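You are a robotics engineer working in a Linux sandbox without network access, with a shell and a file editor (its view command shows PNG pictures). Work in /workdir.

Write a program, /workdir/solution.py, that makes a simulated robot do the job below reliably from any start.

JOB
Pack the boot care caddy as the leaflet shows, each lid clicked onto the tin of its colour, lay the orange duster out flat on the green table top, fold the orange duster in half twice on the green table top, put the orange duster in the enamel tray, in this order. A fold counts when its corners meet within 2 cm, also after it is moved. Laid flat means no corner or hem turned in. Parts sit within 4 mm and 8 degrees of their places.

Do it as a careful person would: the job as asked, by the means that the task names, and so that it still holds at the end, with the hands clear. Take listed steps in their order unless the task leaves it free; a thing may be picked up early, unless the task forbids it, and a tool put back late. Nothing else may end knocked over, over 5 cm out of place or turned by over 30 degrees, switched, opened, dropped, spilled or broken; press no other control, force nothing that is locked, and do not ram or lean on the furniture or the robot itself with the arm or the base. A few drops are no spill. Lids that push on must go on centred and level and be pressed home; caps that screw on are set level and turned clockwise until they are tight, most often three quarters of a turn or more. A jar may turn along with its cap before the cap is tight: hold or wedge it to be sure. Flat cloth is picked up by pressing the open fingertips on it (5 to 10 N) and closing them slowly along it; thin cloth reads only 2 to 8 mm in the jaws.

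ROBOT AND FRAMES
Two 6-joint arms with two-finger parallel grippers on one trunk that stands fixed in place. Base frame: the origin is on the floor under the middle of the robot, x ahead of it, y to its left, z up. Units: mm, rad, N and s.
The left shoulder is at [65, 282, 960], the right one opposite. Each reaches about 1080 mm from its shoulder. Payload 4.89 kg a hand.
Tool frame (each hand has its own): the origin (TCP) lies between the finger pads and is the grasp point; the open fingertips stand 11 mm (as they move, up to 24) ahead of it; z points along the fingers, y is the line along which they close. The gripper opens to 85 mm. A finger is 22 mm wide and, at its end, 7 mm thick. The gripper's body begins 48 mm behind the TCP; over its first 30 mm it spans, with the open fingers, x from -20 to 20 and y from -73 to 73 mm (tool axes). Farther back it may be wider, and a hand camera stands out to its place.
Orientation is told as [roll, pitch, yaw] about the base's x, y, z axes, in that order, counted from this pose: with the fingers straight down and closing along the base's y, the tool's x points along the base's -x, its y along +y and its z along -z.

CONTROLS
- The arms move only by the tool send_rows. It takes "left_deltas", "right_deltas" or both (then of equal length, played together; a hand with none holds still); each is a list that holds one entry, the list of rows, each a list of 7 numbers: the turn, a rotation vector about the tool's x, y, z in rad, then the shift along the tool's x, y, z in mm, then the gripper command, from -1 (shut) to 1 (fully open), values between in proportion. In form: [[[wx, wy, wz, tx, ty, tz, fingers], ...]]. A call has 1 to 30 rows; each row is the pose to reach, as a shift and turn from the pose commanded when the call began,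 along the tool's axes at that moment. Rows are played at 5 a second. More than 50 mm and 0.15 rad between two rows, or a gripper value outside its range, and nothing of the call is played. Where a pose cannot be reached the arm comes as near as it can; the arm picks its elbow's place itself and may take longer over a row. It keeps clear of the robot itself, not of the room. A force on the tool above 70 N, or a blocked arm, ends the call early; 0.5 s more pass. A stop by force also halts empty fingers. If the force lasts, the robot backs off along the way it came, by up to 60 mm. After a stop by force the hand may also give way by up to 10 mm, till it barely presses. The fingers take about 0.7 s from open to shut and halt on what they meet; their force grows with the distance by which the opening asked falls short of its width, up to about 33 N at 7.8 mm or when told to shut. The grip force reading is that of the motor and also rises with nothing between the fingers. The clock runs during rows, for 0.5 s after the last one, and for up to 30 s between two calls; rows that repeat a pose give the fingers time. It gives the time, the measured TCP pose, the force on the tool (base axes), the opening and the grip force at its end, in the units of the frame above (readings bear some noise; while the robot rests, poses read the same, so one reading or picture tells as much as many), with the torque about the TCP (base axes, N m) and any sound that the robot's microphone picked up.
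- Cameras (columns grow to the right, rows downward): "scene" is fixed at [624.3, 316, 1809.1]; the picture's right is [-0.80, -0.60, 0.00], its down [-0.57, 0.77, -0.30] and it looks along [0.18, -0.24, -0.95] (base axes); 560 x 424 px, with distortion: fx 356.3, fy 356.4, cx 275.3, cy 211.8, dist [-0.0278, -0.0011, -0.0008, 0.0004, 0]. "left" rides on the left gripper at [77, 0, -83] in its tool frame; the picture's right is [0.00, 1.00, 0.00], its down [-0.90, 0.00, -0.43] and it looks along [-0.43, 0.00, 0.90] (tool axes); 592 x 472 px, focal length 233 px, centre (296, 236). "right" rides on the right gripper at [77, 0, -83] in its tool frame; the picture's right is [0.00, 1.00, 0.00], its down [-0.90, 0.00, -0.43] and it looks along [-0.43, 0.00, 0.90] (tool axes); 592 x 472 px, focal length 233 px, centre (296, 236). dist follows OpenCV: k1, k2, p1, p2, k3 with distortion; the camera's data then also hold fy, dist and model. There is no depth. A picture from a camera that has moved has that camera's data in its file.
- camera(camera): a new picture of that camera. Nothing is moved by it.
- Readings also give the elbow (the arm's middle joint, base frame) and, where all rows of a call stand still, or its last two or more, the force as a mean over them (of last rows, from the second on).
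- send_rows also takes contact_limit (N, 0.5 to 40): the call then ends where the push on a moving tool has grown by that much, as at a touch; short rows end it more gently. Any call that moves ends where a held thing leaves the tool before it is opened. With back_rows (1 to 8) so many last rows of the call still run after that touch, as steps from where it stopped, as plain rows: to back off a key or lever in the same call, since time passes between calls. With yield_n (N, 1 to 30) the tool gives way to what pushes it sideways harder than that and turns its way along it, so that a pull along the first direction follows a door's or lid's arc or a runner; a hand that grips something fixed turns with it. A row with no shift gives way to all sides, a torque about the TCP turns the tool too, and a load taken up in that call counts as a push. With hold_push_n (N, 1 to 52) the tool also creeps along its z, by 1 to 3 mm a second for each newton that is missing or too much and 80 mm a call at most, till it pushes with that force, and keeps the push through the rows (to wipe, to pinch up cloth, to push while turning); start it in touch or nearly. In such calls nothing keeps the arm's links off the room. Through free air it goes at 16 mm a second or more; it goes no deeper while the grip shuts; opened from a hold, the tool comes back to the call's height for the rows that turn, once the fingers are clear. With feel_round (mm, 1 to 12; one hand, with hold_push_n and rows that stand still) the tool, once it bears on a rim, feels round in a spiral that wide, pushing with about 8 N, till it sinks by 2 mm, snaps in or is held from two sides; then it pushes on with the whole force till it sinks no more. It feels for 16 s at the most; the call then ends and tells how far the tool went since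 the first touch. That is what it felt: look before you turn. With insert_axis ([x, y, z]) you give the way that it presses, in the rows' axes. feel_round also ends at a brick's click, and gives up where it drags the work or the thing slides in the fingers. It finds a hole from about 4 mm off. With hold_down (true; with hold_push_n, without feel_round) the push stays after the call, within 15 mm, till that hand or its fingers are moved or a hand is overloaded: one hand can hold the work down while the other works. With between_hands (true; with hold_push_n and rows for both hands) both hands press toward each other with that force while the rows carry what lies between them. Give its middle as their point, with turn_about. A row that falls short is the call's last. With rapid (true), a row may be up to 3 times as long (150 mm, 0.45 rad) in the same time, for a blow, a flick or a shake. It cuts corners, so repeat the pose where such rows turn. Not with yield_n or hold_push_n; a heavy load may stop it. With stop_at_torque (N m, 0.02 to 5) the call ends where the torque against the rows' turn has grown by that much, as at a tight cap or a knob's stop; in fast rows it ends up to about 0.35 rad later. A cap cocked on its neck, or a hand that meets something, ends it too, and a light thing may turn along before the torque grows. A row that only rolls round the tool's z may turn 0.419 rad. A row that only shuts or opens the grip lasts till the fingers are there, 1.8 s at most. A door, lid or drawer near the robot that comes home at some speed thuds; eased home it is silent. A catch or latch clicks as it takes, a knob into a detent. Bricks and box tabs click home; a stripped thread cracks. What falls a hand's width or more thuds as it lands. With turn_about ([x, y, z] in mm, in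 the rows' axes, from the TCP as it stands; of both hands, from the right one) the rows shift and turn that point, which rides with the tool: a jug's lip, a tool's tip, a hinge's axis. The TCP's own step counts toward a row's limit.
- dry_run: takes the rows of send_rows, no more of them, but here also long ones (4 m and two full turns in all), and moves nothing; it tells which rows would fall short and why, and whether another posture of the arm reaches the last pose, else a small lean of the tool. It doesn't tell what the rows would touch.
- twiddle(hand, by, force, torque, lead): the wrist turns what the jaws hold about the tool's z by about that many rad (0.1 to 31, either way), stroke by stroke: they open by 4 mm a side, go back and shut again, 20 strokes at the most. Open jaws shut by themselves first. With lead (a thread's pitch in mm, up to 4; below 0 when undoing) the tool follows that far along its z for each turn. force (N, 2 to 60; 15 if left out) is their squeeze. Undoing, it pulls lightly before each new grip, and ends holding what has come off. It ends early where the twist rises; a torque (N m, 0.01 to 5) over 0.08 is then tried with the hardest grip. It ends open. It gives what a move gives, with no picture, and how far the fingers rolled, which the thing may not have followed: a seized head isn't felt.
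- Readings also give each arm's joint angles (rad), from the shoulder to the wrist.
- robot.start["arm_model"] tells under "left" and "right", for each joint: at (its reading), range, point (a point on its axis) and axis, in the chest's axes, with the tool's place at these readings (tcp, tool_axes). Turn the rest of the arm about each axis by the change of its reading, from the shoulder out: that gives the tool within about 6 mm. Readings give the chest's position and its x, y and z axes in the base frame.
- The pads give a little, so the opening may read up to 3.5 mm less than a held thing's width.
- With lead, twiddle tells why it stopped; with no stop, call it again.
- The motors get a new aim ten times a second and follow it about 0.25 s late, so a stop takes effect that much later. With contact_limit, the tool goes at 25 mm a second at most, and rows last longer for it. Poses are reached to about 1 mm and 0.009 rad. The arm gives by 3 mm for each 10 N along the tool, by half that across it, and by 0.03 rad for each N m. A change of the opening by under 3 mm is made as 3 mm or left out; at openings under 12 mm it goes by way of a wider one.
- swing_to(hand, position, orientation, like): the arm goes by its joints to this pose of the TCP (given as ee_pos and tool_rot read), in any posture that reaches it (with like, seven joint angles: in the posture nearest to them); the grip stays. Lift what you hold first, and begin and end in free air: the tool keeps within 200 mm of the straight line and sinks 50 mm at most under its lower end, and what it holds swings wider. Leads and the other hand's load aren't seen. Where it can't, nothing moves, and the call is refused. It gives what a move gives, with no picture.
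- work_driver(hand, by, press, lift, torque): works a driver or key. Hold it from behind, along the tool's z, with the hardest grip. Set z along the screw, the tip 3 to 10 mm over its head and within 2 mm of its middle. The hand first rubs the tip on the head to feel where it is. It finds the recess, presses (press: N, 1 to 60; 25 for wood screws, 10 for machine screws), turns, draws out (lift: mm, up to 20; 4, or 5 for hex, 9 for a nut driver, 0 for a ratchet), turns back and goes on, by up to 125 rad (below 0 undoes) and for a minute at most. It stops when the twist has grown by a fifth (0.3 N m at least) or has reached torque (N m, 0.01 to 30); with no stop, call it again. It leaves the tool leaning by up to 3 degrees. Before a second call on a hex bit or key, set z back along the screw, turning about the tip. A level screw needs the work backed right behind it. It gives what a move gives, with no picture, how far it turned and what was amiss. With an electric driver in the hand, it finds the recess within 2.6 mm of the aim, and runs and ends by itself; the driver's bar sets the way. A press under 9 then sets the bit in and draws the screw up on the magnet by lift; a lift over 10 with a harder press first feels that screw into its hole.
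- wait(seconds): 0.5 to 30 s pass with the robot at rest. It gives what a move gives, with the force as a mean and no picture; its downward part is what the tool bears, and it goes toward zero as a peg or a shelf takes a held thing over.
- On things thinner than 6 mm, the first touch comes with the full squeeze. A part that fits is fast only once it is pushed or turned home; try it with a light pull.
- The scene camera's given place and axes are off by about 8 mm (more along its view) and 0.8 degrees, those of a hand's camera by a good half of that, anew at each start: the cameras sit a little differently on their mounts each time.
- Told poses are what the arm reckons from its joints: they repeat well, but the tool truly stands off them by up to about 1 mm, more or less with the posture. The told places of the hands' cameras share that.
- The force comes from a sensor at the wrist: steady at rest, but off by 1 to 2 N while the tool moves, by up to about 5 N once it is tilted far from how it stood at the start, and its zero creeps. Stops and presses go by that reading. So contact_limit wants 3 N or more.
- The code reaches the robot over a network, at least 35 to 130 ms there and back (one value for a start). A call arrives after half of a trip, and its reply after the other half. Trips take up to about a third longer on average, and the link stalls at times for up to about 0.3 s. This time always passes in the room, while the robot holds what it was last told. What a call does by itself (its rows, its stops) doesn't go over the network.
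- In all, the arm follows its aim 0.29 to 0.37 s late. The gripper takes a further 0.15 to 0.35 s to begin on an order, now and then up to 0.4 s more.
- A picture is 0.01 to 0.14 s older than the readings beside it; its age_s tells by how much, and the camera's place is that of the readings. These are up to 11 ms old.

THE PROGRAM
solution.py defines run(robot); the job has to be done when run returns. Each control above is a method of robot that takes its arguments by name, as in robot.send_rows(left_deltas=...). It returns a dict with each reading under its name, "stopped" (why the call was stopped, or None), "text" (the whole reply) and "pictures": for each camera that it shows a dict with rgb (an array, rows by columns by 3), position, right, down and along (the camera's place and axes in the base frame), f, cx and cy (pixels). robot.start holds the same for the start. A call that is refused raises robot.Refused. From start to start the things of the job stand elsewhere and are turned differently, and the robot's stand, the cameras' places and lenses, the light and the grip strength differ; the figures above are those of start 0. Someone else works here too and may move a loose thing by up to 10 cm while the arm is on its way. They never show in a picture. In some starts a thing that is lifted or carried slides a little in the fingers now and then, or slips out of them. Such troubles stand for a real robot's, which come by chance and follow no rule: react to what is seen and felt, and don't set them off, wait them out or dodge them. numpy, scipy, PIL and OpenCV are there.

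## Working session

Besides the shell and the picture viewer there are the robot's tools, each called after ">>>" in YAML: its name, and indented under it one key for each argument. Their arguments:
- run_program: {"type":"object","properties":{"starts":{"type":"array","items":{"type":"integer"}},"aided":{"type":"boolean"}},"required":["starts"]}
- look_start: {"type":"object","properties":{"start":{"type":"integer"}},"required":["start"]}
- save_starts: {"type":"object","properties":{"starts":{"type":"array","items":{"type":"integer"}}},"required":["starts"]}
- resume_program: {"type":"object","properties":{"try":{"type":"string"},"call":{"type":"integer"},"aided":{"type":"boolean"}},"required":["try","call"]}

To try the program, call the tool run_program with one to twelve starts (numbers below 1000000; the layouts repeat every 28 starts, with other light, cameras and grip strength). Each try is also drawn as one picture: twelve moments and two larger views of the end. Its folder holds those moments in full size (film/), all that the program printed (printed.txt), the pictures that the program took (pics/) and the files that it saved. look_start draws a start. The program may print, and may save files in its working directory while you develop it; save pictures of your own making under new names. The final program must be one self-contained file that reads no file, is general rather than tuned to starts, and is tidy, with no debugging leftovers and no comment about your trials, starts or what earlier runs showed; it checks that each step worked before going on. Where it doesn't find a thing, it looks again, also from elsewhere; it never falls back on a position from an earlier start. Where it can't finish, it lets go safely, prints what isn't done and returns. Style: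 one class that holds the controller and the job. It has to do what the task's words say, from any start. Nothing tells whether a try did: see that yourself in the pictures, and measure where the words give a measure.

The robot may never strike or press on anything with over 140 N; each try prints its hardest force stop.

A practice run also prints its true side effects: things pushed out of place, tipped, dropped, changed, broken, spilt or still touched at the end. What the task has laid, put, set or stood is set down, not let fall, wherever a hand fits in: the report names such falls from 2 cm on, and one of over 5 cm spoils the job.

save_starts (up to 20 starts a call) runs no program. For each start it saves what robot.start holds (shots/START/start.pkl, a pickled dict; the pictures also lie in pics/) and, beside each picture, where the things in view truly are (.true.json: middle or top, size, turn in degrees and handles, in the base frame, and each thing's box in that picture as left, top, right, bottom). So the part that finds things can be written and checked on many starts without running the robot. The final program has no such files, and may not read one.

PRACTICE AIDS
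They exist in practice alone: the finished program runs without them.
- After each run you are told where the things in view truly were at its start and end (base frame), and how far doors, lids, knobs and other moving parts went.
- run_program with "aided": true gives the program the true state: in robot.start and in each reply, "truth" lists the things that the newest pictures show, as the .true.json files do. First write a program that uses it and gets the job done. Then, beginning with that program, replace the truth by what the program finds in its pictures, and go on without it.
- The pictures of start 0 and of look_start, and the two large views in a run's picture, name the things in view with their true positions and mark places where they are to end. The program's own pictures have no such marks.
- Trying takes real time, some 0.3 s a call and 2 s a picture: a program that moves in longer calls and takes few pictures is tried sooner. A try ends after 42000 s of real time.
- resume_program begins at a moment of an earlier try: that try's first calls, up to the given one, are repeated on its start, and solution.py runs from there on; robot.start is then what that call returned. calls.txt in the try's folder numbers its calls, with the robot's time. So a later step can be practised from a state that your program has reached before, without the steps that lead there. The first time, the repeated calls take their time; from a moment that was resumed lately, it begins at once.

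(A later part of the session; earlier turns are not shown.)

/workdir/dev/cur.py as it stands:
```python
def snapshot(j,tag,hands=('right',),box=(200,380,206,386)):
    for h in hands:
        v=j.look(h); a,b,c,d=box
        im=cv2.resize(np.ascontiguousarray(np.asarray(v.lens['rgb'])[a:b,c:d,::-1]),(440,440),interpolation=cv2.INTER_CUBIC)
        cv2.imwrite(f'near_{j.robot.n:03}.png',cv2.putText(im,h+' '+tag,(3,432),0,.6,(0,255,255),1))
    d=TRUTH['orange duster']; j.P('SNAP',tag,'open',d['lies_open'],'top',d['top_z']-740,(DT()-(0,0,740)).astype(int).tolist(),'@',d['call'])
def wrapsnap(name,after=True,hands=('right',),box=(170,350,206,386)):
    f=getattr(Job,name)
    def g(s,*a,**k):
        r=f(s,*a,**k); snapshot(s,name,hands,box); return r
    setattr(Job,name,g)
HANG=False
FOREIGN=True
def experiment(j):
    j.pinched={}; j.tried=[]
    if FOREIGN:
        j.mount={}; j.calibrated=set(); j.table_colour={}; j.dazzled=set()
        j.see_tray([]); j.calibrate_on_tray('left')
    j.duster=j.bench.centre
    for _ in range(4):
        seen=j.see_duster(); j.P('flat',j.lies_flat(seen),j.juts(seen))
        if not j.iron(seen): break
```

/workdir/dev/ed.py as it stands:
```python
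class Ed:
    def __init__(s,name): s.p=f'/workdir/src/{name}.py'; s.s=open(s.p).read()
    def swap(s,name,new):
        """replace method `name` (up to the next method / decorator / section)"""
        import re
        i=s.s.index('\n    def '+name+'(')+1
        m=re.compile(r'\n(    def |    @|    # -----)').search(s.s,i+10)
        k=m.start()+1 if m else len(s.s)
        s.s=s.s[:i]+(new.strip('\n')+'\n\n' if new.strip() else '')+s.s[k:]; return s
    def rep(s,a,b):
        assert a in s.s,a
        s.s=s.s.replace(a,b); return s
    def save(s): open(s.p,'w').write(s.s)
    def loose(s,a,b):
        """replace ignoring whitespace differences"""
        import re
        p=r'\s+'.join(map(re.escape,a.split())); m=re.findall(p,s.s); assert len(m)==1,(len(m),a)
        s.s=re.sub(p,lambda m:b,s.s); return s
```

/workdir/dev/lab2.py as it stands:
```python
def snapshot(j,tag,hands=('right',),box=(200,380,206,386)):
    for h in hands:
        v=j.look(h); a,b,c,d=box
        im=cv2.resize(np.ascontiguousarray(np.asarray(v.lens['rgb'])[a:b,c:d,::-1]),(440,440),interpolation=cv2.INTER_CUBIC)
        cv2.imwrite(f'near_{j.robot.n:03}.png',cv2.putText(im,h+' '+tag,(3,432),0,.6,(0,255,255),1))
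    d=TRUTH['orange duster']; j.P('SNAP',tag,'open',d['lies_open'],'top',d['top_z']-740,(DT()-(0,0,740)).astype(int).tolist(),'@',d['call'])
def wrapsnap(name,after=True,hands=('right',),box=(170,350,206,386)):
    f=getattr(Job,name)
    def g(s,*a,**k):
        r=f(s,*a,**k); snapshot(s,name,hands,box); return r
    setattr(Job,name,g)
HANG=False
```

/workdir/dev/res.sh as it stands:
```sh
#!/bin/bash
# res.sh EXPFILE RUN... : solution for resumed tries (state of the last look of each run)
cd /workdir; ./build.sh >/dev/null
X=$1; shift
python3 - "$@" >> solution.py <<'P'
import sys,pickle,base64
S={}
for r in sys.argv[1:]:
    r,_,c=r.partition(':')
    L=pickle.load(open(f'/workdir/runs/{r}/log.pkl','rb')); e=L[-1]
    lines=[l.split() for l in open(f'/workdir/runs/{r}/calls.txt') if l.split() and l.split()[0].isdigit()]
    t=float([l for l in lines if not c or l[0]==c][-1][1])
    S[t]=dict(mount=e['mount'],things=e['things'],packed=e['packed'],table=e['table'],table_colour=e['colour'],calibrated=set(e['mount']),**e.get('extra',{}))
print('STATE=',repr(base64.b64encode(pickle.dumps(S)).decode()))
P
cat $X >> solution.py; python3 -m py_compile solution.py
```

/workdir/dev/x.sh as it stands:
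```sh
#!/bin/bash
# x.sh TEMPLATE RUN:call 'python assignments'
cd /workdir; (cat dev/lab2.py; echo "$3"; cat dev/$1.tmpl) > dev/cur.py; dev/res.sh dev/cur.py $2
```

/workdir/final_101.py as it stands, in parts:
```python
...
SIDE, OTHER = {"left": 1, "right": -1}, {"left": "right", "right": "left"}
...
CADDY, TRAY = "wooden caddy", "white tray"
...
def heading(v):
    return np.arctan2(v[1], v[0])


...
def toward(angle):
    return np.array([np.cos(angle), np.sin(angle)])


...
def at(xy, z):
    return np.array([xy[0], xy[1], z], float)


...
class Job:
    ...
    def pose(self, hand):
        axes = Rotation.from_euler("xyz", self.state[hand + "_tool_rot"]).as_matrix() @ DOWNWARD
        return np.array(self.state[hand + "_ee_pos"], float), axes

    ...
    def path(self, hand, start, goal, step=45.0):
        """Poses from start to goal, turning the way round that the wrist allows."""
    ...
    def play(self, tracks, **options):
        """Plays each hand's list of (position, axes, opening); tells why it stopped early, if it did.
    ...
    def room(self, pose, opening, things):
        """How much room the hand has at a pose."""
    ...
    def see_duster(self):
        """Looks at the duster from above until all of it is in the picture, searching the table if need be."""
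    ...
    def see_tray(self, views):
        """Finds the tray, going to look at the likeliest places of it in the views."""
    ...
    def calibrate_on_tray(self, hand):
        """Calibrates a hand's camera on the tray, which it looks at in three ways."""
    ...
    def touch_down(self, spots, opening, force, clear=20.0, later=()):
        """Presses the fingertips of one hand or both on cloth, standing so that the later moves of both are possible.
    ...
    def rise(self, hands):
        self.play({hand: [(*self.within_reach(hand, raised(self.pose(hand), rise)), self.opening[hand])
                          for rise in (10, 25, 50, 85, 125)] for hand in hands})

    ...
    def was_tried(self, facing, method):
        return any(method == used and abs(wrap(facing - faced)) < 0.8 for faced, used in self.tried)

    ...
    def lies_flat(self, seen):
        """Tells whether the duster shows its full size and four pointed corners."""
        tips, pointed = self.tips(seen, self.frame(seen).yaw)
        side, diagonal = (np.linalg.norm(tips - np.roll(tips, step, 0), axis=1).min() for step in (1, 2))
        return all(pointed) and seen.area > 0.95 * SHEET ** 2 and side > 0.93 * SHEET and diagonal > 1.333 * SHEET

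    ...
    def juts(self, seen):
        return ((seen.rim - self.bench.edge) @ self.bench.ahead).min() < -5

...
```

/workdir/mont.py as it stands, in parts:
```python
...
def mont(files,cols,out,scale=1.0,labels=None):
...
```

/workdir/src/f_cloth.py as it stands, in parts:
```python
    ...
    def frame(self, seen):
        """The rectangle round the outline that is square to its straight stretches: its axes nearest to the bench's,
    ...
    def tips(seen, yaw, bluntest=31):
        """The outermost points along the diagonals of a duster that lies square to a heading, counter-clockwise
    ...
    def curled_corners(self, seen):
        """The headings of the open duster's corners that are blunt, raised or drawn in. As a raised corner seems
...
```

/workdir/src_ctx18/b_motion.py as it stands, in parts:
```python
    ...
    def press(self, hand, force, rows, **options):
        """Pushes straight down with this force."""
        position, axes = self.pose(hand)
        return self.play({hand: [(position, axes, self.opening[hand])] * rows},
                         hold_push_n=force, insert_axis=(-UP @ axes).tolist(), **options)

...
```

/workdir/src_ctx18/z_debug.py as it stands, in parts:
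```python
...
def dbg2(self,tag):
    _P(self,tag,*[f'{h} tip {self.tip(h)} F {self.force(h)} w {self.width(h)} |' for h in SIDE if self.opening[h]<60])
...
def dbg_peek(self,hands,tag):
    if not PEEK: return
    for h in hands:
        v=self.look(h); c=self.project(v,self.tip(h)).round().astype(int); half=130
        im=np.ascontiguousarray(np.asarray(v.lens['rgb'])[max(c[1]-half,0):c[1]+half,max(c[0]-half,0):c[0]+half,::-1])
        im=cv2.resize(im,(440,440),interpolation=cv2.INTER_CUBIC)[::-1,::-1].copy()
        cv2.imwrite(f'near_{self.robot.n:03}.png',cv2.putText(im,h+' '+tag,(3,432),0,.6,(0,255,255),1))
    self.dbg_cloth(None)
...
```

>>> resume_program:
  try: "101_start492"
  call: 283
  aided: true

```text
start 492: the program ran to its end; ended at 675 s after 61 calls; force stops 0; side effects: none; picture: runs/104_start492/film.png
truly, at the start (base frame, mm): boot care caddy middle [390.0, 502.0, 753.0], turned 174.0 degrees; black polish tin middle [329.0, 377.0, 757.0], turned -131.0 degrees; red polish tin middle [705.0, 268.0, 757.0], turned -172.0 degrees; green polish tin middle [361.0, 247.0, 757.0], turned -103.0 degrees; black shoe brush middle [572.0, 257.0, 757.0], turned 99.0 degrees; yellow shoe brush middle [359.0, 309.0, 757.0], turned -3.0 degrees; leather oil bottle middle [648.0, 386.0, 777.0], turned -17.0 degrees; black tin lid middle [447.0, 171.0, 746.0], turned -31.0 degrees; red tin lid middle [318.0, 157.0, 746.0], turned 13.0 degrees; green tin lid middle [472.0, 321.0, 746.0], turned -122.0 degrees; orange duster middle [1020.0, 445.0, 762.0], its own corners [[944.0, 520.0, 744.0], [1028.0, 547.0, 751.0], [1024.0, 371.0, 762.0], [937.0, 374.0, 745.0]], 25% lying open; green table top top [960.0, 350.0, 740.0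], turned 0.0 degrees; tray top [923.0, 227.0, 744.0], turned 7.0 degrees; leaflet middle [495.0, 684.0, 873.0], turned 0.0 degrees
truly, at the end (base frame, mm): boot care caddy middle [392.0, 503.0, 753.0], turned 174.0 degrees; black polish tin middle [481.0, 472.0, 769.0], turned -138.0 degrees; red polish tin middle [414.0, 479.0, 769.0], turned -141.0 degrees; green polish tin middle [347.0, 484.0, 769.0], turned -2.0 degrees; black shoe brush middle [459.0, 531.0, 769.0], turned 174.0 degrees; yellow shoe brush middle [334.0, 544.0, 769.0], turned -5.0 degrees; leather oil bottle middle [288.0, 490.0, 789.0], turned -11.0 degrees; black tin lid middle [481.0, 472.0, 783.0], turned 12.0 degrees; red tin lid middle [414.0, 479.0, 783.0], turned 67.0 degrees; green tin lid middle [347.0, 484.0, 783.0], turned -80.0 degrees; orange duster middle [548.0, 257.0, 753.0], its own corners [[424.0, 290.0, 741.0], [486.0, 180.0, 741.0], [587.0, 166.0, 741.0], [611.0, 307.0, 742.0]], 35% lying open; green table top top [960.0, 350.0, 740.0], turned 0.0 degrees; tray top [925.0, 228.0, 744.0], turned 7.0 degrees; enamel tray middle [925.0, 228.0, 752.0], turned 7.0 degrees; leaflet middle [495.0, 684.0, 873.0], turned 0.0 degrees
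```

```bash
cd /workdir; d=$(ls -d runs/104*); cut -c1-260 $d/dbg.txt; cat mont.py; python3 -c "
import glob,cv2,numpy as np
cv2.imwrite('dev/m.png',np.hstack([cv2.imread(p) for p in sorted(glob.glob('$d/cloth_*.png'))]))"
```

```text
  2 t=552 r=3 TRAY 0.12 1.00 1.00 [924.  225.6 734.6] 7 [925.0, 228.0, 752.0] 7.0
  8 t=562 r=12 TRAY 0.11 1.00 1.00 [924.2 225.9 734.9] 7 [925.0, 228.0, 752.0] 7.0
  8 t=562 r=12 TRAY 0.13 1.00 1.00 [923.3 226.6 734.4] 7 [925.0, 228.0, 752.0] 7.0
  8 t=562 r=12 TRAY 0.11 1.00 1.00 [925.7 226.1 734.7] 7 [925.0, 228.0, 752.0] 7.0
  8 t=562 r=12 TRAY 0.11 1.00 1.00 [924.1 226.8 740.4] 7 [925.0, 228.0, 752.0] 7.0
  8 t=562 r=12 TRAY 0.11 1.00 1.00 [924.2 226.8 739.8] 7 [925.0, 228.0, 752.0] 7.0
  8 t=562 r=12 TRAY 0.10 1.00 1.00 [924.2 226.7 740. ] 7 [925.0, 228.0, 752.0] 7.0
 10 t=566 r=15 CLOTH area 85844 centre [508.9 241.7] cut True open 0.98 top 763.0 [[367, 396, 741], [375, 113, 763], [659, 93, 742], [654, 379, 754]] @ 10
 12 t=567 r=17 CLOTH area 86073 centre [509.  241.6] cut False open 0.98 top 763.0 [[367, 396, 741], [375, 113, 763], [659, 93, 742], [654, 379, 754]] @ 12
 12 t=567 r=17 flat False False
 14 t=570 r=20 CURLS [np.True_, np.True_, np.False_, np.True_] [-0.6 -3.5 10.8 -3.1] [ 7.6  1.6 21.9  0.6] true [(np.float64(12.0), 15), (np.float64(-1.0), 2), (np.float64(21.0), 24), (np.float64(0.0), 1)]
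 14 t=570 r=20 IRON right [401.2 137.4] [573.8 304.2]
 14 t=570 r=20 stance {'right': (134, 0), 'left': (-46, 0)} 2
 20 t=586 r=39 down left tip [573.4 303.8 740. ] F [-1.5  0.4 11.1] w 0.0 | right tip [401.2 137.7 740.4] F [-0.2  0.1  3.8] w 0.0 |
 21 t=588 r=49 stroked left tip [574.  303.4 739.7] F [-7.4 -0.4 24.5] w 0.0 | right tip [361.3  99.5 740.8] F [2.4 1.6 3.3] w 0.0 |
 25 t=597 r=61 CLOTH area 31132 centre [545.1 253.3] cut False open 0.34 top 794.0 [[424, 290, 741], [485, 180, 741], [587, 166, 741], [611, 307, 742]] @ 25
 25 t=597 r=61 flat False False
 27 t=600 r=64 CURLS [np.False_, np.True_, np.False_, np.False_] [-14.6 -11.7 -11.4  -5. ] [ 63.1  80.4  91.8 121.2] true [(np.float64(0.0), 132), (np.float64(-1.0), 83), (np.float64(-1.0), 112), (np.float64(-1.0), 113)]
 27 t=600 r=64 IRON left [659.4 350.5] [476.6 195. ]
 27 t=600 r=64 stance {'left': (-50, 0), 'right': (130, 0)} 2
 33 t=616 r=82 down left tip [659.3 350.7 738.8] F [0.3 0.1 1. ] w 0.0 | right tip [476.5 195.2 741.4] F [-0.1 -0.4 13.2] w 0.0 |
 34 t=619 r=89 stroked left tip [701.8 387.1 738.6] F [-1.2 -0.9  3. ] w 0.0 | right tip [476.5 195.2 741.4] F [-0.2 -0.4 13.1] w 0.0 |
 38 t=627 r=97 CLOTH area 31002 centre [543.1 251.9] cut False open 0.35 top 794.0 [[424, 290, 741], [486, 180, 741], [587, 166, 741], [611, 307, 742]] @ 38
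 38 t=627 r=97 flat False False
 40 t=630 r=100 CURLS [np.False_, np.True_, np.False_, np.False_] [-19.2 -11.9 -15.  -27.1] [ 62.4  80.   90.  111.4] true [(np.float64(0.0), 132), (np.float64(-1.0), 84), (np.float64(-1.0), 113), (np.float64(-1.0), 113)]
 40 t=630 r=100 IRON left [398.7 292.3] [629.8 227.6]
 40 t=630 r=100 stance {'left': (74, 0), 'right': (74, 0)} 2
 46 t=643 r=110 down left tip [399.1 292.3 739.4] F [0.1 0.  0.6] w 0.0 | right tip [630.1 227.8 739.3] F [-3.2 -2.9 13.5] w 0.0 |
 47 t=645 r=112 stroked left tip [345.6 307.2 738.9] F [ 1.6 -0.5  2.9] w 0.0 | right tip [630.1 227.8 739.3] F [-3.3 -3.  13.4] w 0.0 |
 51 t=656 r=121 CLOTH area 31050 centre [543.  251.8] cut False open 0.35 top 794.0 [[424, 290, 741], [486, 180, 741], [587, 166, 741], [611, 307, 742]] @ 51
 51 t=656 r=121 flat False False
 53 t=659 r=124 CURLS [np.False_, np.True_, np.False_, np.False_] [-21.8 -12.7 -15.  -20. ] [ 61.1  79.8  90.2 113.3] true [(np.float64(0.0), 132), (np.float64(-1.0), 84), (np.float64(-1.0), 113), (np.float64(-1.0), 113)]
 53 t=659 r=124 IRON right [643.3 140.3] [482.8 318.7]
 53 t=659 r=124 stance {'right': (42, 0), 'left': (42, 0)} 1
 59 t=670 r=139 down left tip [482.7 319.4 738.7] F [-3.2  0.4 14.8] w 0.0 | right tip [643.3 140.5 740.3] F [ 0.  -0.2  1. ] w 0.0 |
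 60 t=673 r=146 stroked left tip [482.7 319.4 738.7] F [-2.7 -0.1 14.4] w 0.0 | right tip [680.   98.6 739.1] F [-1.3  1.6  2.7] w 0.0 |
import sys,cv2,numpy as np
def mont(files,cols,out,scale=1.0,labels=None):
    ims=[cv2.imread(f) if isinstance(f,str) else f for f in files]
    ims=[cv2.resize(i,None,fx=scale,fy=scale,interpolation=cv2.INTER_CUBIC if scale>1 else cv2.INTER_AREA) for i in ims]
    h=max(i.shape[0] for i in ims);w=max(i.shape[1] for i in ims)
    rows=(len(ims)+cols-1)//cols
    M=np.zeros((rows*h,cols*w,3),np.uint8)
    for k,i in enumerate(ims):
        i=i.copy()
        if labels is not None: cv2.putText(i,str(labels[k]),(5,18),0,0.6,(255,255,0),2)
        M[k//cols*h:k//cols*h+i.shape[0],k%cols*w:k%cols*w+i.shape[1]]=i
    cv2.imwrite(out,M)
if __name__=='__main__':
    out=sys.argv[1];cols=int(sys.argv[2]);sc=float(sys.argv[3])
    mont(sys.argv[4:],cols,out,sc,[f.replace('/pics','')[-24:] for f in sys.argv[4:]])
```

View /workdir/runs/104_start492/film.png

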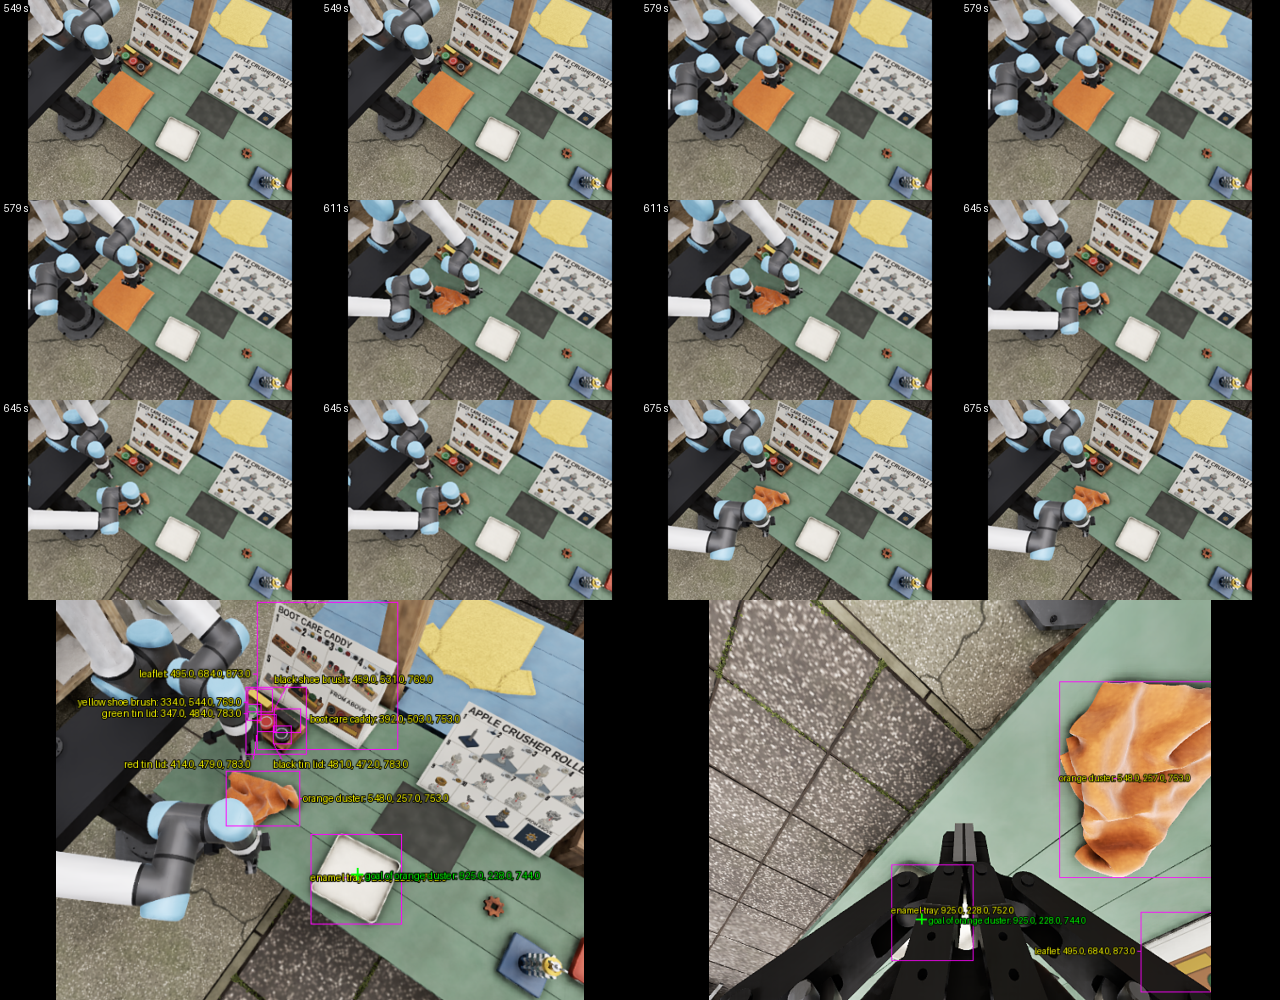

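```bash
cd /workdir && python3 - <<'E'
import sys; sys.path.insert(0,'dev')
from ed import Ed
Ed('f_cloth').swap('iron','''
    def iron(self, seen):
        """Strokes a curled corner outward while the other hand holds the duster down; tells whether it did."""
        facing = next((facing for facing in self.curled_corners(seen) if not self.was_tried(facing, self.iron)), None)
        if facing is None:
            return False
        self.tried.append((facing, self.iron))
        outward = toward(facing)
        start, anchor = seen.centre + 150 * outward, seen.centre - 90 * outward
        hand = "left" if heading(start) > heading(anchor) else "right"
        self.P('IRON', hand, start, anchor)  #DBG
        self.touch_down({hand: (start, outward, 0.0), OTHER[hand]: (anchor, outward, 0.0)}, 0.0, 5.0)
        position, axes = self.pose(hand)
        stroke = [(position + at(along * outward, 2.5), axes) for along in (0, 0, 8, 16, 24, 32, 40, 48, 56, 56, 56)]
        stroke = stroke[:1] + [pose for pose in stroke[1:] if self.room(pose, 0.0, self.things) > 0]
        try:
            self.dbg2('down')  #DBG
            self.play({hand: [(*pose, 0.0) for pose in stroke]})
            self.dbg2('stroked')  #DBG
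            self.dbg_peek([hand], 'stroked')  #DBG
        finally:
            self.rise(SIDE)
        self.dbg_peek(SIDE, 'risen')  #DBG
        return True
''').save()
E
cat > dev/x38.tmpl <<'E'
PEEK=True
def experiment(j):
    j.pinched={}; j.tried=[]
    if FOREIGN:
        j.mount={}; j.calibrated=set(); j.table_colour={}; j.dazzled=set()
        j.see_tray([]); j.calibrate_on_tray('left')
    j.duster=j.bench.centre
    for _ in range(4):
        seen=j.see_duster(); j.P('flat',j.lies_flat(seen),j.juts(seen))
        if seen.area<80000 or not j.iron(seen): break
E
sed -n '/    def pose(/,/^    def /p' final_101.py; dev/x.sh x38 100_start464 'FOREIGN=True'
cat > dev/v.sh <<'E'
#!/bin/bash
cd /workdir; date; d=$(ls -d runs/$1*); grep -v TRAY $d/dbg.txt | sed 's/np.float64//g; s/np\.//g' | cut -c1-240; python3 mont.py dev/m.png 4 1 $(ls $d/cloth_*.png $d/near_*.png 2>/dev/null | sort -t_ -k3)
E
chmod +x dev/v.sh
```

```text
    def pose(self, hand):
        axes = Rotation.from_euler("xyz", self.state[hand + "_tool_rot"]).as_matrix() @ DOWNWARD
        return np.array(self.state[hand + "_ee_pos"], float), axes

    def width(self, hand):
```

>>> resume_program:
  try: "101_start492"
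  call: 283
  aided: true

```text
start 492: the program ran to its end; ended at 598 s after 29 calls; force stops 0; side effects: none; picture: runs/105_start492/film.png
truly, at the start (base frame, mm): boot care caddy middle [390.0, 502.0, 753.0], turned 174.0 degrees; black polish tin middle [329.0, 377.0, 757.0], turned -131.0 degrees; red polish tin middle [705.0, 268.0, 757.0], turned -172.0 degrees; green polish tin middle [361.0, 247.0, 757.0], turned -103.0 degrees; black shoe brush middle [572.0, 257.0, 757.0], turned 99.0 degrees; yellow shoe brush middle [359.0, 309.0, 757.0], turned -3.0 degrees; leather oil bottle middle [648.0, 386.0, 777.0], turned -17.0 degrees; black tin lid middle [447.0, 171.0, 746.0], turned -31.0 degrees; red tin lid middle [318.0, 157.0, 746.0], turned 13.0 degrees; green tin lid middle [472.0, 321.0, 746.0], turned -122.0 degrees; orange duster middle [1020.0, 445.0, 762.0], its own corners [[944.0, 520.0, 744.0], [1028.0, 547.0, 751.0], [1024.0, 371.0, 762.0], [937.0, 374.0, 745.0]], 25% lying open; green table top top [960.0, 350.0, 740.0], turned 0.0 degrees; tray top [923.0, 227.0, 744.0], turned 7.0 degrees; leaflet middle [495.0, 684.0, 873.0], turned 0.0 degrees
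truly, at the end (base frame, mm): boot care caddy middle [392.0, 503.0, 753.0], turned 174.0 degrees; black polish tin middle [481.0, 472.0, 769.0], turned -138.0 degrees; red polish tin middle [414.0, 479.0, 769.0], turned -141.0 degrees; green polish tin middle [347.0, 484.0, 769.0], turned -2.0 degrees; black shoe brush middle [459.0, 531.0, 769.0], turned 174.0 degrees; yellow shoe brush middle [334.0, 544.0, 769.0], turned -5.0 degrees; black tin lid middle [481.0, 472.0, 783.0], turned 12.0 degrees; red tin lid middle [414.0, 479.0, 783.0], turned 67.0 degrees; green tin lid middle [347.0, 484.0, 783.0], turned -80.0 degrees; orange duster middle [547.0, 286.0, 751.0], its own corners [[420.0, 365.0, 741.0], [443.0, 166.0, 753.0], [643.0, 149.0, 741.0], [676.0, 430.0, 742.0]], 64% lying open; green table top top [960.0, 350.0, 740.0], turned 0.0 degrees; tray top [925.0, 228.0, 744.0], turned 7.0 degrees; leaflet middle [495.0, 684.0, 873.0], turned 0.0 degrees
```

```bash
cd /workdir && dev/v.sh 105
```

```text
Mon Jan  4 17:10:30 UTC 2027
 10 t=566 r=15 CLOTH area 85884 centre [508.9 241.7] cut True open 0.98 top 763.0 [[367, 396, 741], [375, 113, 763], [659, 93, 742], [654, 379, 754]] @ 10
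 12 t=567 r=17 CLOTH area 86158 centre [509.1 241.7] cut False open 0.98 top 763.0 [[367, 396, 741], [375, 113, 763], [659, 93, 742], [654, 379, 754]] @ 12
 12 t=567 r=17 flat True False
 14 t=570 r=19 CURLS [True_, True_, False_, True_] [19.8 -3.8 14.8 -1.3] [19.4  1.5 24.   1.5] true [((12.0), 15), ((-1.0), 2), ((21.0), 24), ((0.0), 1)]
 14 t=570 r=19 IRON left [615.2 347.7] [445.5 178. ]
 14 t=570 r=19 stance {'left': (-45, 0), 'right': (135, 0)} 2
 19 t=584 r=32 down left tip [615.3 347.7 739.9] F [-2.   0.6  7.7] w 0.0 | right tip [445.3 177.9 740.4] F [-0.5 -0.4  4.7] w 0.0 |
 20 t=587 r=40 stroked left tip [654.3 386.8 740.2] F [-1.9 -1.2  2.2] w 0.0 | right tip [445.6 178.2 740.4] F [0.2 0.6 4.7] w 0.0 |
 21 t=587 r=40 CLOTH None open 0.95 top 761.0 [[382, 397, 741], [379, 114, 761], [661, 108, 741], [676, 401, 747]] @ 21
 24 t=589 r=46 CLOTH None open 0.64 top 791.0 [[420, 365, 741], [443, 166, 753], [643, 149, 741], [676, 430, 742]] @ 24
 27 t=596 r=52 CLOTH area 54071 centre [554.4 280.3] cut True open 0.64 top 791.0 [[420, 365, 741], [443, 166, 753], [643, 149, 741], [676, 430, 742]] @ 27
 29 t=598 r=53 CLOTH area 55723 centre [557.8 283.5] cut False open 0.64 top 791.0 [[420, 365, 741], [443, 166, 753], [643, 149, 741], [676, 430, 742]] @ 29
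 29 t=598 r=53 flat False False
```

View /workdir/dev/m.png

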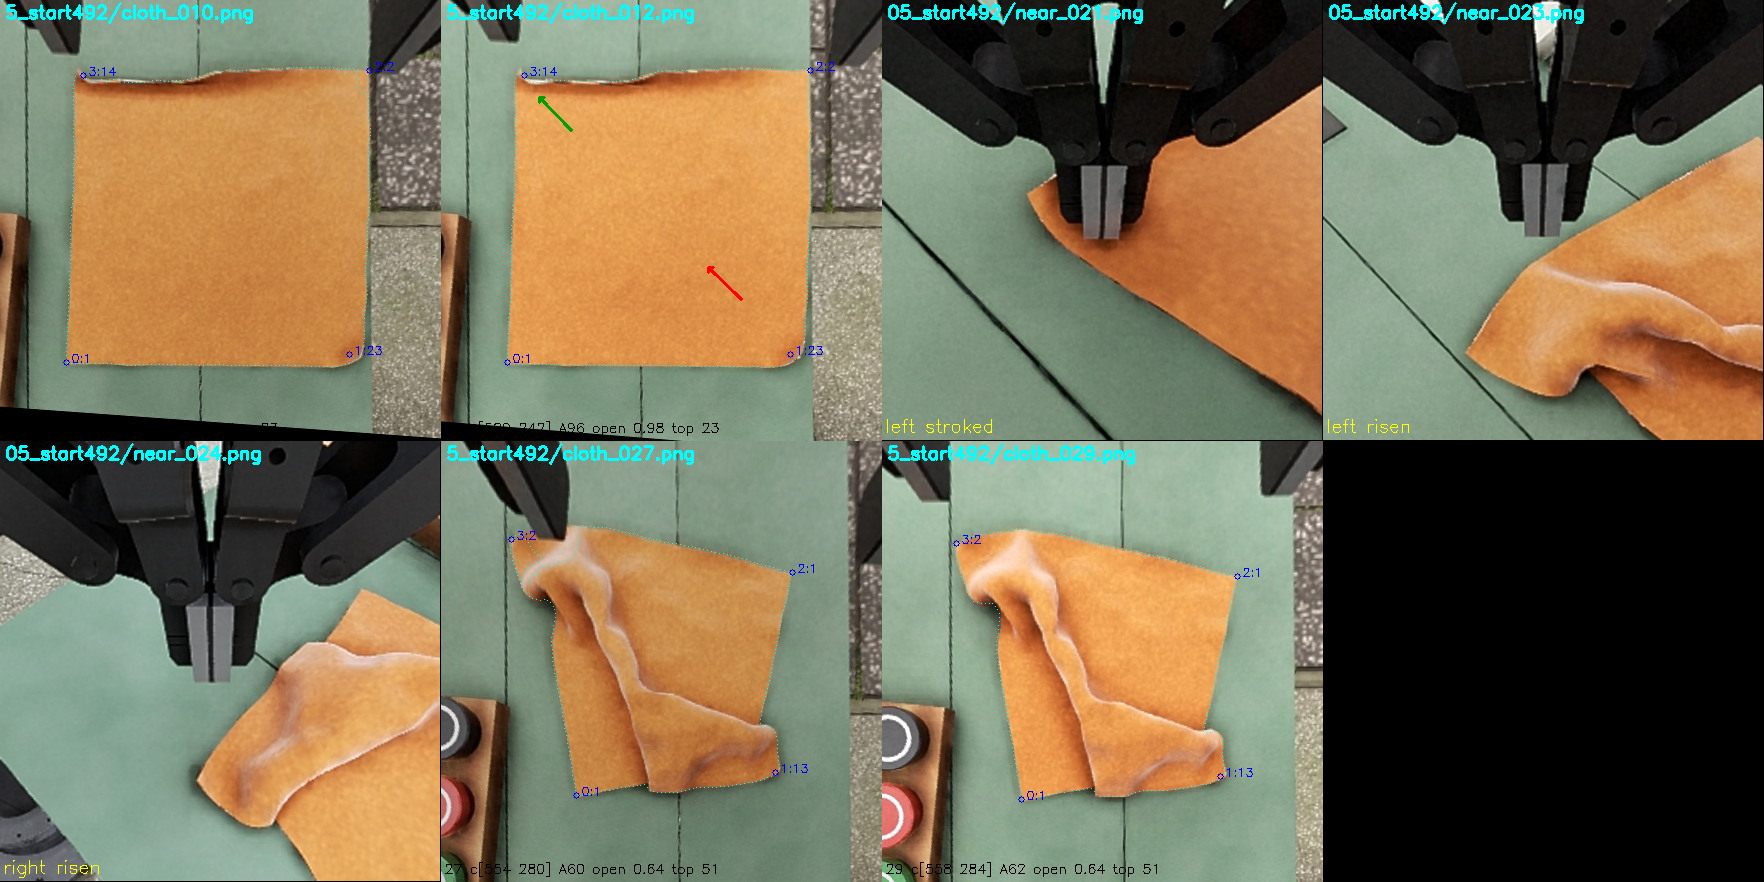

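```bash
cd /workdir && sed -i 's/at(along \* outward, 2.5)/at(along * outward, 6.5)/' src/f_cloth.py && dev/x.sh x38 100_start464 'FOREIGN=True'
```

```text
(no output)
```

>>> resume_program:
  try: "101_start492"
  call: 283
  aided: true

```text
start 492: the program ran to its end; ended at 631 s after 48 calls; force stops 0; side effects: none; picture: runs/106_start492/film.png
truly, at the start (base frame, mm): boot care caddy middle [390.0, 502.0, 753.0], turned 174.0 degrees; black polish tin middle [329.0, 377.0, 757.0], turned -131.0 degrees; red polish tin middle [705.0, 268.0, 757.0], turned -172.0 degrees; green polish tin middle [361.0, 247.0, 757.0], turned -103.0 degrees; black shoe brush middle [572.0, 257.0, 757.0], turned 99.0 degrees; yellow shoe brush middle [359.0, 309.0, 757.0], turned -3.0 degrees; leather oil bottle middle [648.0, 386.0, 777.0], turned -17.0 degrees; black tin lid middle [447.0, 171.0, 746.0], turned -31.0 degrees; red tin lid middle [318.0, 157.0, 746.0], turned 13.0 degrees; green tin lid middle [472.0, 321.0, 746.0], turned -122.0 degrees; orange duster middle [1020.0, 445.0, 762.0], its own corners [[944.0, 520.0, 744.0], [1028.0, 547.0, 751.0], [1024.0, 371.0, 762.0], [937.0, 374.0, 745.0]], 25% lying open; green table top top [960.0, 350.0, 740.0], turned 0.0 degrees; tray top [923.0, 227.0, 744.0], turned 7.0 degrees; leaflet middle [495.0, 684.0, 873.0], turned 0.0 degrees
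truly, at the end (base frame, mm): boot care caddy middle [392.0, 503.0, 753.0], turned 174.0 degrees; black polish tin middle [481.0, 472.0, 769.0], turned -138.0 degrees; red polish tin middle [414.0, 479.0, 769.0], turned -141.0 degrees; green polish tin middle [347.0, 484.0, 769.0], turned -2.0 degrees; black shoe brush middle [459.0, 531.0, 769.0], turned 174.0 degrees; yellow shoe brush middle [334.0, 544.0, 769.0], turned -5.0 degrees; leather oil bottle middle [288.0, 490.0, 789.0], turned -11.0 degrees; black tin lid middle [481.0, 472.0, 783.0], turned 12.0 degrees; red tin lid middle [414.0, 479.0, 783.0], turned 67.0 degrees; green tin lid middle [347.0, 484.0, 783.0], turned -80.0 degrees; orange duster middle [512.0, 243.0, 742.0], its own corners [[367.0, 396.0, 741.0], [371.0, 110.0, 761.0], [659.0, 93.0, 742.0], [661.0, 385.0, 747.0]], 99% lying open; green table top top [960.0, 350.0, 740.0], turned 0.0 degrees; tray top [925.0, 228.0, 744.0], turned 7.0 degrees
```

```bash
cd /workdir && dev/v.sh 106
```

```text
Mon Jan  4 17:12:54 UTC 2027
 10 t=566 r=15 CLOTH area 85844 centre [508.8 241.7] cut True open 0.98 top 763.0 [[367, 396, 741], [375, 113, 763], [659, 93, 742], [654, 379, 754]] @ 10
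 12 t=567 r=17 CLOTH area 86091 centre [509.  241.6] cut False open 0.98 top 763.0 [[367, 396, 741], [375, 113, 763], [659, 93, 742], [654, 379, 754]] @ 12
 12 t=567 r=17 flat False False
 14 t=570 r=20 CURLS [True_, True_, False_, True_] [18.8 -3.4 14.7 -3.3] [19.6  1.8 23.6  0.4] true [((12.0), 15), ((-1.0), 2), ((21.0), 24), ((0.0), 1)]
 14 t=570 r=20 IRON left [615.1 347.6] [445.4 177.9]
 14 t=570 r=20 stance {'left': (-45, 0), 'right': (135, 0)} 2
 19 t=584 r=34 down left tip [614.8 347.1 740. ] F [-1.1  0.2  5.4] w 0.0 | right tip [445.4 178.  740.3] F [-0.7 -0.6  6.9] w 0.0 |
 20 t=587 r=42 stroked left tip [654.  387.3 744.8] F [-0.6  0.2  0.2] w 0.0 | right tip [445.4 178.1 740.3] F [-0.7 -0.5  6.6] w 0.0 |
 21 t=587 r=42 CLOTH None open 0.99 top 763.0 [[367, 396, 741], [375, 113, 763], [659, 93, 742], [663, 387, 741]] @ 21
 24 t=589 r=46 CLOTH None open 0.99 top 763.0 [[367, 396, 741], [375, 113, 763], [659, 93, 742], [661, 385, 747]] @ 24
 27 t=596 r=52 CLOTH area 87251 centre [511.  242.8] cut True open 0.99 top 763.0 [[367, 396, 741], [375, 113, 763], [659, 93, 742], [661, 385, 747]] @ 27
 29 t=597 r=53 CLOTH area 87579 centre [511.4 242.9] cut False open 0.99 top 763.0 [[367, 396, 741], [375, 113, 763], [659, 93, 742], [661, 385, 747]] @ 29
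 29 t=597 r=53 flat True False
 31 t=601 r=56 CURLS [True_, True_, False_, True_] [-0.2 -3.6 13.1 -3. ] [ 4.1  1.  20.4  1.1] true [((5.0), 6), ((-1.0), 1), ((21.0), 23), ((0.0), 2)]
 31 t=601 r=56 IRON right [402.9 139.3] [576.4 305.1]
 31 t=601 r=56 stance {'right': (134, 0), 'left': (-46, 0)} 2
 36 t=614 r=72 down left tip [576.6 304.9 740. ] F [0.5 1.2 4.9] w 0.0 | right tip [402.7 139.2 740.5] F [-0.4 -0.3  5.1] w 0.0 |
 37 t=618 r=82 stroked left tip [576.6 304.9 740. ] F [0.6 1.1 4.9] w 0.0 | right tip [362.  100.5 745.7] F [0.  0.2 0.2] w 0.0 |
 38 t=618 r=82 CLOTH None open 0.99 top 755.0 [[367, 396, 741], [364, 103, 745], [659, 93, 742], [661, 385, 747]] @ 38
 41 t=619 r=88 CLOTH None open 0.99 top 761.0 [[367, 396, 741], [371, 110, 761], [659, 93, 742], [661, 385, 747]] @ 41
 44 t=626 r=93 CLOTH area 87446 centre [511.  242.6] cut True open 0.99 top 761.0 [[367, 396, 741], [371, 110, 761], [659, 93, 742], [661, 385, 747]] @ 44
 46 t=628 r=95 CLOTH area 87541 centre [511.1 242.7] cut False open 0.99 top 761.0 [[367, 396, 741], [371, 110, 761], [659, 93, 742], [661, 385, 747]] @ 46
 46 t=628 r=95 flat True False
 48 t=631 r=98 CURLS [True_, True_, True_, True_] [ 8.2 -4.7 12.7 -2. ] [10.   0.4 16.4  1.9] true [((5.0), 6), ((-1.0), 1), ((19.0), 18), ((0.0), 2)]
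```

View /workdir/dev/m.png

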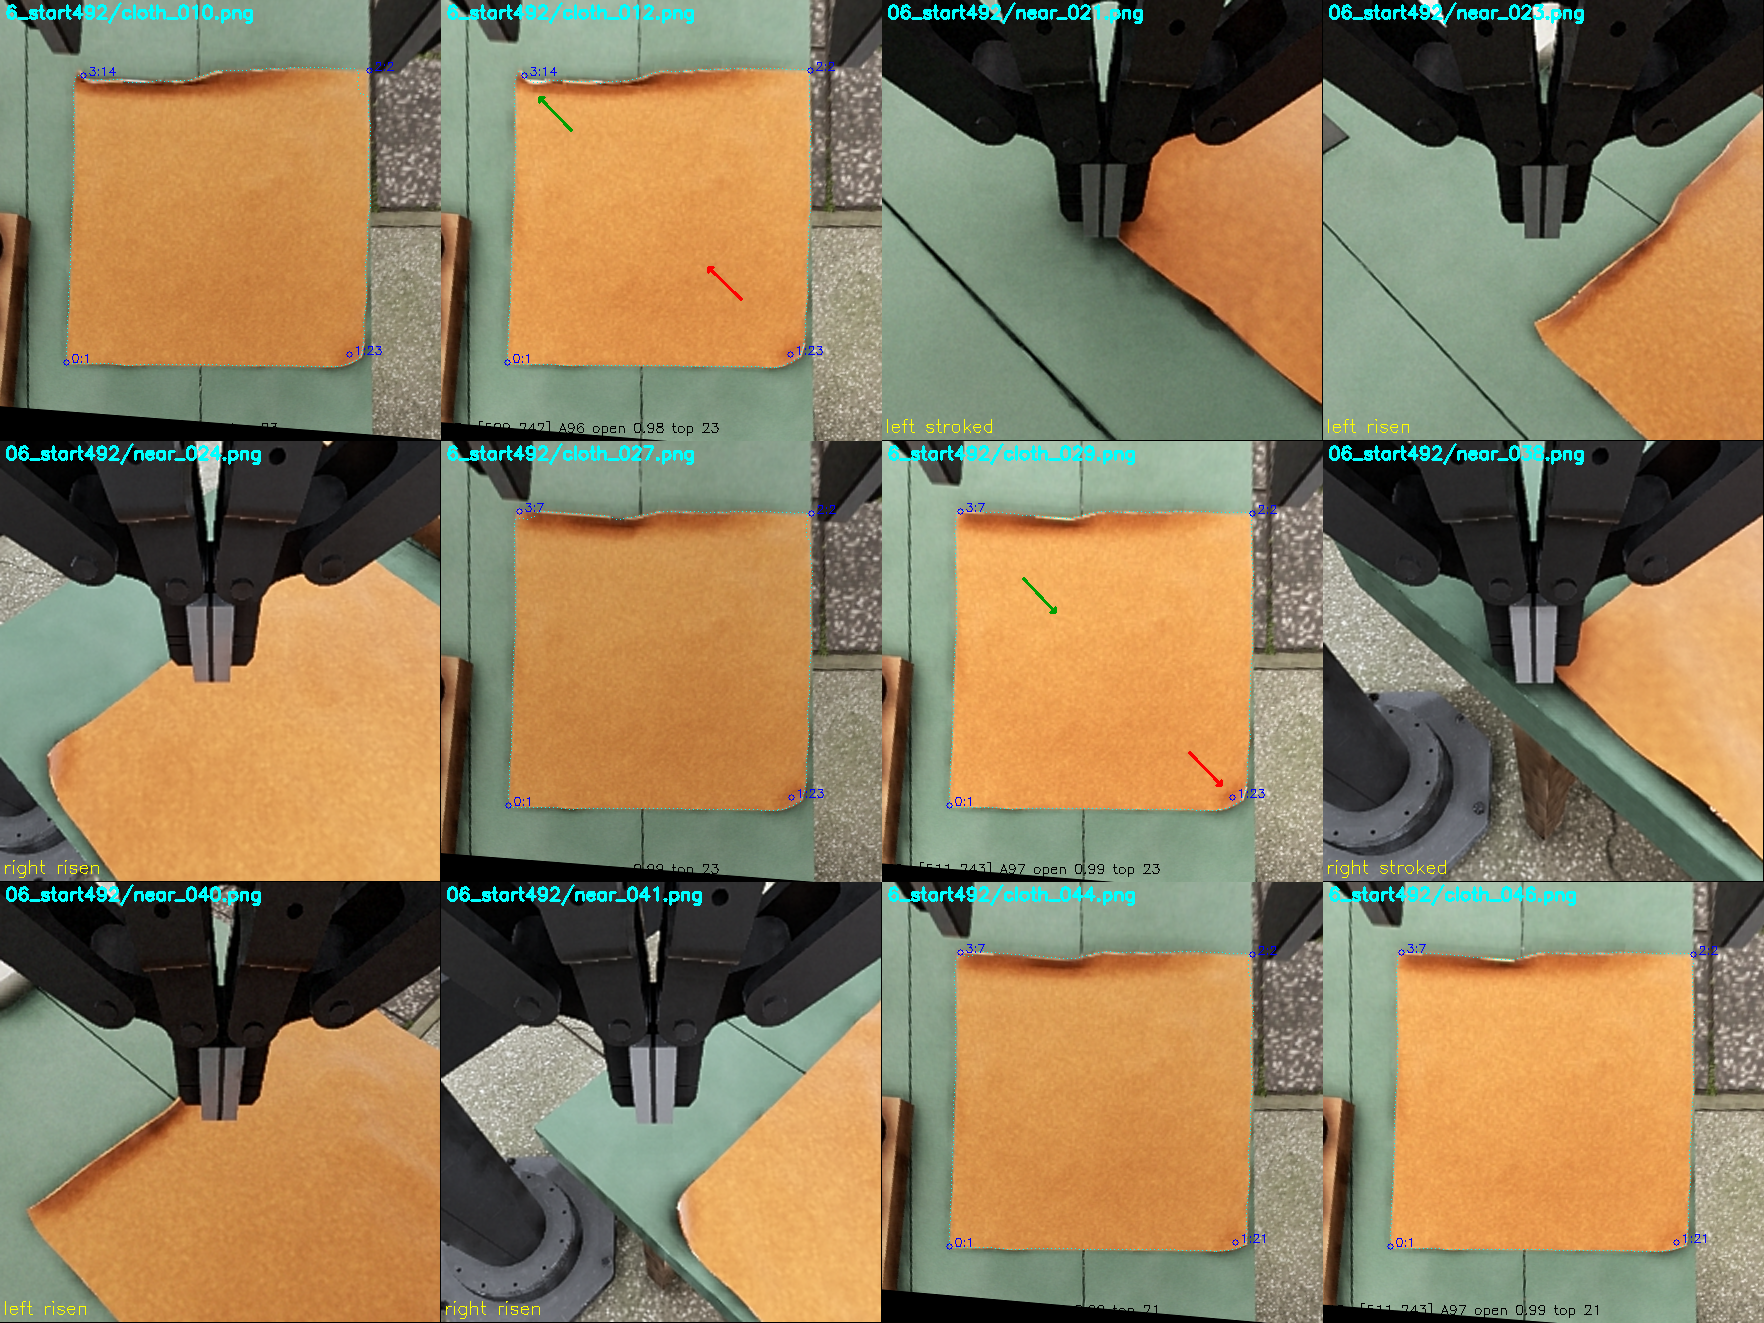

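```bash
cd /workdir && python3 - <<'E'
import sys; sys.path.insert(0,'dev')
from ed import Ed
Ed('f_cloth').rep('(0, 0, 8, 16, 24, 32, 40, 48, 56, 56, 56)','(0, 0, 8, 16, 24, 32, 40, 40, 40)').rep('''            self.dbg2('stroked')  #DBG
''','''            self.press(hand, 5, 30)
            self.dbg2('stroked')  #DBG
''').rep("        self.dbg_peek(SIDE, 'risen')  #DBG\n","").save()
E
dev/x.sh x38 100_start464 'FOREIGN=True'
```

```text
(no output)
```

>>> resume_program:
  try: "101_start492"
  call: 283
  aided: true

```text
start 492: the program ran to its end; ended at 644 s after 46 calls; force stops 0; side effects: none; picture: runs/107_start492/film.png
truly, at the start (base frame, mm): boot care caddy middle [390.0, 502.0, 753.0], turned 174.0 degrees; black polish tin middle [329.0, 377.0, 757.0], turned -131.0 degrees; red polish tin middle [705.0, 268.0, 757.0], turned -172.0 degrees; green polish tin middle [361.0, 247.0, 757.0], turned -103.0 degrees; black shoe brush middle [572.0, 257.0, 757.0], turned 99.0 degrees; yellow shoe brush middle [359.0, 309.0, 757.0], turned -3.0 degrees; leather oil bottle middle [648.0, 386.0, 777.0], turned -17.0 degrees; black tin lid middle [447.0, 171.0, 746.0], turned -31.0 degrees; red tin lid middle [318.0, 157.0, 746.0], turned 13.0 degrees; green tin lid middle [472.0, 321.0, 746.0], turned -122.0 degrees; orange duster middle [1020.0, 445.0, 762.0], its own corners [[944.0, 520.0, 744.0], [1028.0, 547.0, 751.0], [1024.0, 371.0, 762.0], [937.0, 374.0, 745.0]], 25% lying open; green table top top [960.0, 350.0, 740.0], turned 0.0 degrees; tray top [923.0, 227.0, 744.0], turned 7.0 degrees; leaflet middle [495.0, 684.0, 873.0], turned 0.0 degrees
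truly, at the end (base frame, mm): boot care caddy middle [392.0, 503.0, 753.0], turned 174.0 degrees; black polish tin middle [481.0, 472.0, 769.0], turned -138.0 degrees; red polish tin middle [414.0, 479.0, 769.0], turned -141.0 degrees; green polish tin middle [347.0, 484.0, 769.0], turned -2.0 degrees; black shoe brush middle [459.0, 531.0, 769.0], turned 174.0 degrees; yellow shoe brush middle [334.0, 544.0, 769.0], turned -5.0 degrees; leather oil bottle middle [288.0, 490.0, 789.0], turned -11.0 degrees; black tin lid middle [481.0, 472.0, 783.0], turned 12.0 degrees; red tin lid middle [414.0, 479.0, 783.0], turned 67.0 degrees; green tin lid middle [347.0, 484.0, 783.0], turned -80.0 degrees; orange duster middle [512.0, 243.0, 742.0], its own corners [[367.0, 396.0, 741.0], [370.0, 108.0, 759.0], [659.0, 93.0, 742.0], [661.0, 386.0, 747.0]], 99% lying open; green table top top [960.0, 350.0, 740.0], turned 0.0 degrees; tray top [925.0, 228.0, 744.0], turned 7.0 degrees
```

```bash
cd /workdir && dev/v.sh 107
```

```text
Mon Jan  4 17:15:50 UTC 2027
 10 t=566 r=16 CLOTH area 85844 centre [508.9 241.9] cut True open 0.98 top 763.0 [[367, 396, 741], [375, 113, 763], [659, 93, 742], [654, 379, 754]] @ 10
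 12 t=567 r=18 CLOTH area 86020 centre [509.  241.5] cut False open 0.98 top 763.0 [[367, 396, 741], [375, 113, 763], [659, 93, 742], [654, 379, 754]] @ 12
 12 t=567 r=18 flat False False
 14 t=570 r=21 CURLS [True_, True_, False_, True_] [11.5 -3.  10.2 -1.7] [15.2  1.8 21.9  1.8] true [((12.0), 15), ((-1.0), 2), ((21.0), 24), ((0.0), 1)]
 14 t=570 r=21 IRON right [401.2 137.3] [573.7 304.1]
 14 t=570 r=21 stance {'right': (134, 0), 'left': (-46, 0)} 2
 19 t=584 r=36 down left tip [574.3 303.7 740. ] F [-1.9  0.3  7.7] w 0.0 | right tip [401.2 137.3 740.4] F [-0.6 -0.8  7.1] w 0.0 |
 21 t=594 r=61 stroked left tip [574.3 303.7 740. ] F [-1.8  0.6  7.2] w 0.0 | right tip [371.6 109.7 740.5] F [-0.2 -0.5  5.2] w 0.0 |
 22 t=594 r=62 CLOTH None open 0.98 top 756.0 [[367, 396, 741], [363, 103, 741], [659, 93, 742], [654, 379, 754]] @ 22
 26 t=602 r=72 CLOTH area 86113 centre [508.7 241.4] cut True open 0.98 top 759.0 [[367, 396, 741], [369, 108, 759], [659, 93, 742], [654, 379, 754]] @ 26
 28 t=604 r=74 CLOTH area 86188 centre [508.5 241.4] cut False open 0.98 top 759.0 [[367, 396, 741], [369, 108, 759], [659, 93, 742], [654, 379, 754]] @ 28
 28 t=604 r=74 flat True False
 30 t=607 r=76 CURLS [True_, True_, True_, True_] [17.4 -4.4  7.6 -2.8] [18.7  1.1 15.4  0.6] true [((12.0), 15), ((-1.0), 2), ((17.0), 16), ((0.0), 1)]
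 30 t=607 r=76 IRON left [614.4 347.6] [445.  177.6]
 30 t=607 r=76 stance {'left': (-45, 0), 'right': (135, 0)} 2
 35 t=621 r=91 down left tip [614.2 347.6 739.9] F [-1.5  0.4  7.6] w 0.0 | right tip [444.5 177.9 740.2] F [-0.8 -1.1  6.8] w 0.0 |
 37 t=630 r=114 stroked left tip [642.1 375.7 740.2] F [-0.8  0.5  4.6] w 0.0 | right tip [444.5 178.  740.2] F [-0.6 -0.8  7.2] w 0.0 |
 38 t=630 r=114 CLOTH None open 1.0 top 759.0 [[367, 396, 741], [370, 108, 759], [659, 93, 742], [662, 388, 741]] @ 38
 42 t=639 r=123 CLOTH area 87806 centre [511.6 242.8] cut True open 0.99 top 759.0 [[367, 396, 741], [370, 108, 759], [659, 93, 742], [661, 386, 747]] @ 42
 44 t=640 r=125 CLOTH area 87828 centre [511.7 242.9] cut False open 0.99 top 759.0 [[367, 396, 741], [370, 108, 759], [659, 93, 742], [661, 386, 747]] @ 44
 44 t=640 r=125 flat True False
 46 t=644 r=128 CURLS [True_, True_, True_, True_] [-2.2 -3.1 12.2 -5.9] [ 1.6  1.  14.2 -0.4] true [((5.0), 5), ((-1.0), 1), ((17.0), 16), ((0.0), 2)]
```

```bash
cd /workdir && python3 - <<'E'
import sys; sys.path.insert(0,'dev')
from ed import Ed
(Ed('f_cloth').rep('self.press(hand, 5, 30)','self.press(hand, 5, 20)')
 .rep('def lies_flat(self, seen):','def lies_flat(self, seen, bluntest=26):')
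 .rep('''        tips, pointed = self.tips(seen, self.frame(seen).yaw)
        side, diagonal''','''        tips, pointed = self.tips(seen, self.frame(seen).yaw, bluntest)
        side, diagonal''')
 .rep('if not done and self.lies_flat(seen) and','if not done and self.lies_flat(seen, 36) and').save())
E
for s in 476 479 483 485 502; do echo $s $(grep camera runs/101_start$s/calls.txt | tail -14 | head -5 | cut -d' ' -f1); done; dev/x.sh x38 095_start427 'FOREIGN=True'
```

```text
476 288 299 309 322 323
479 247 258 268 281 282
483 289 291 301 314 315
485 388 398 408 421 422
502 296 306 316 329 330
```

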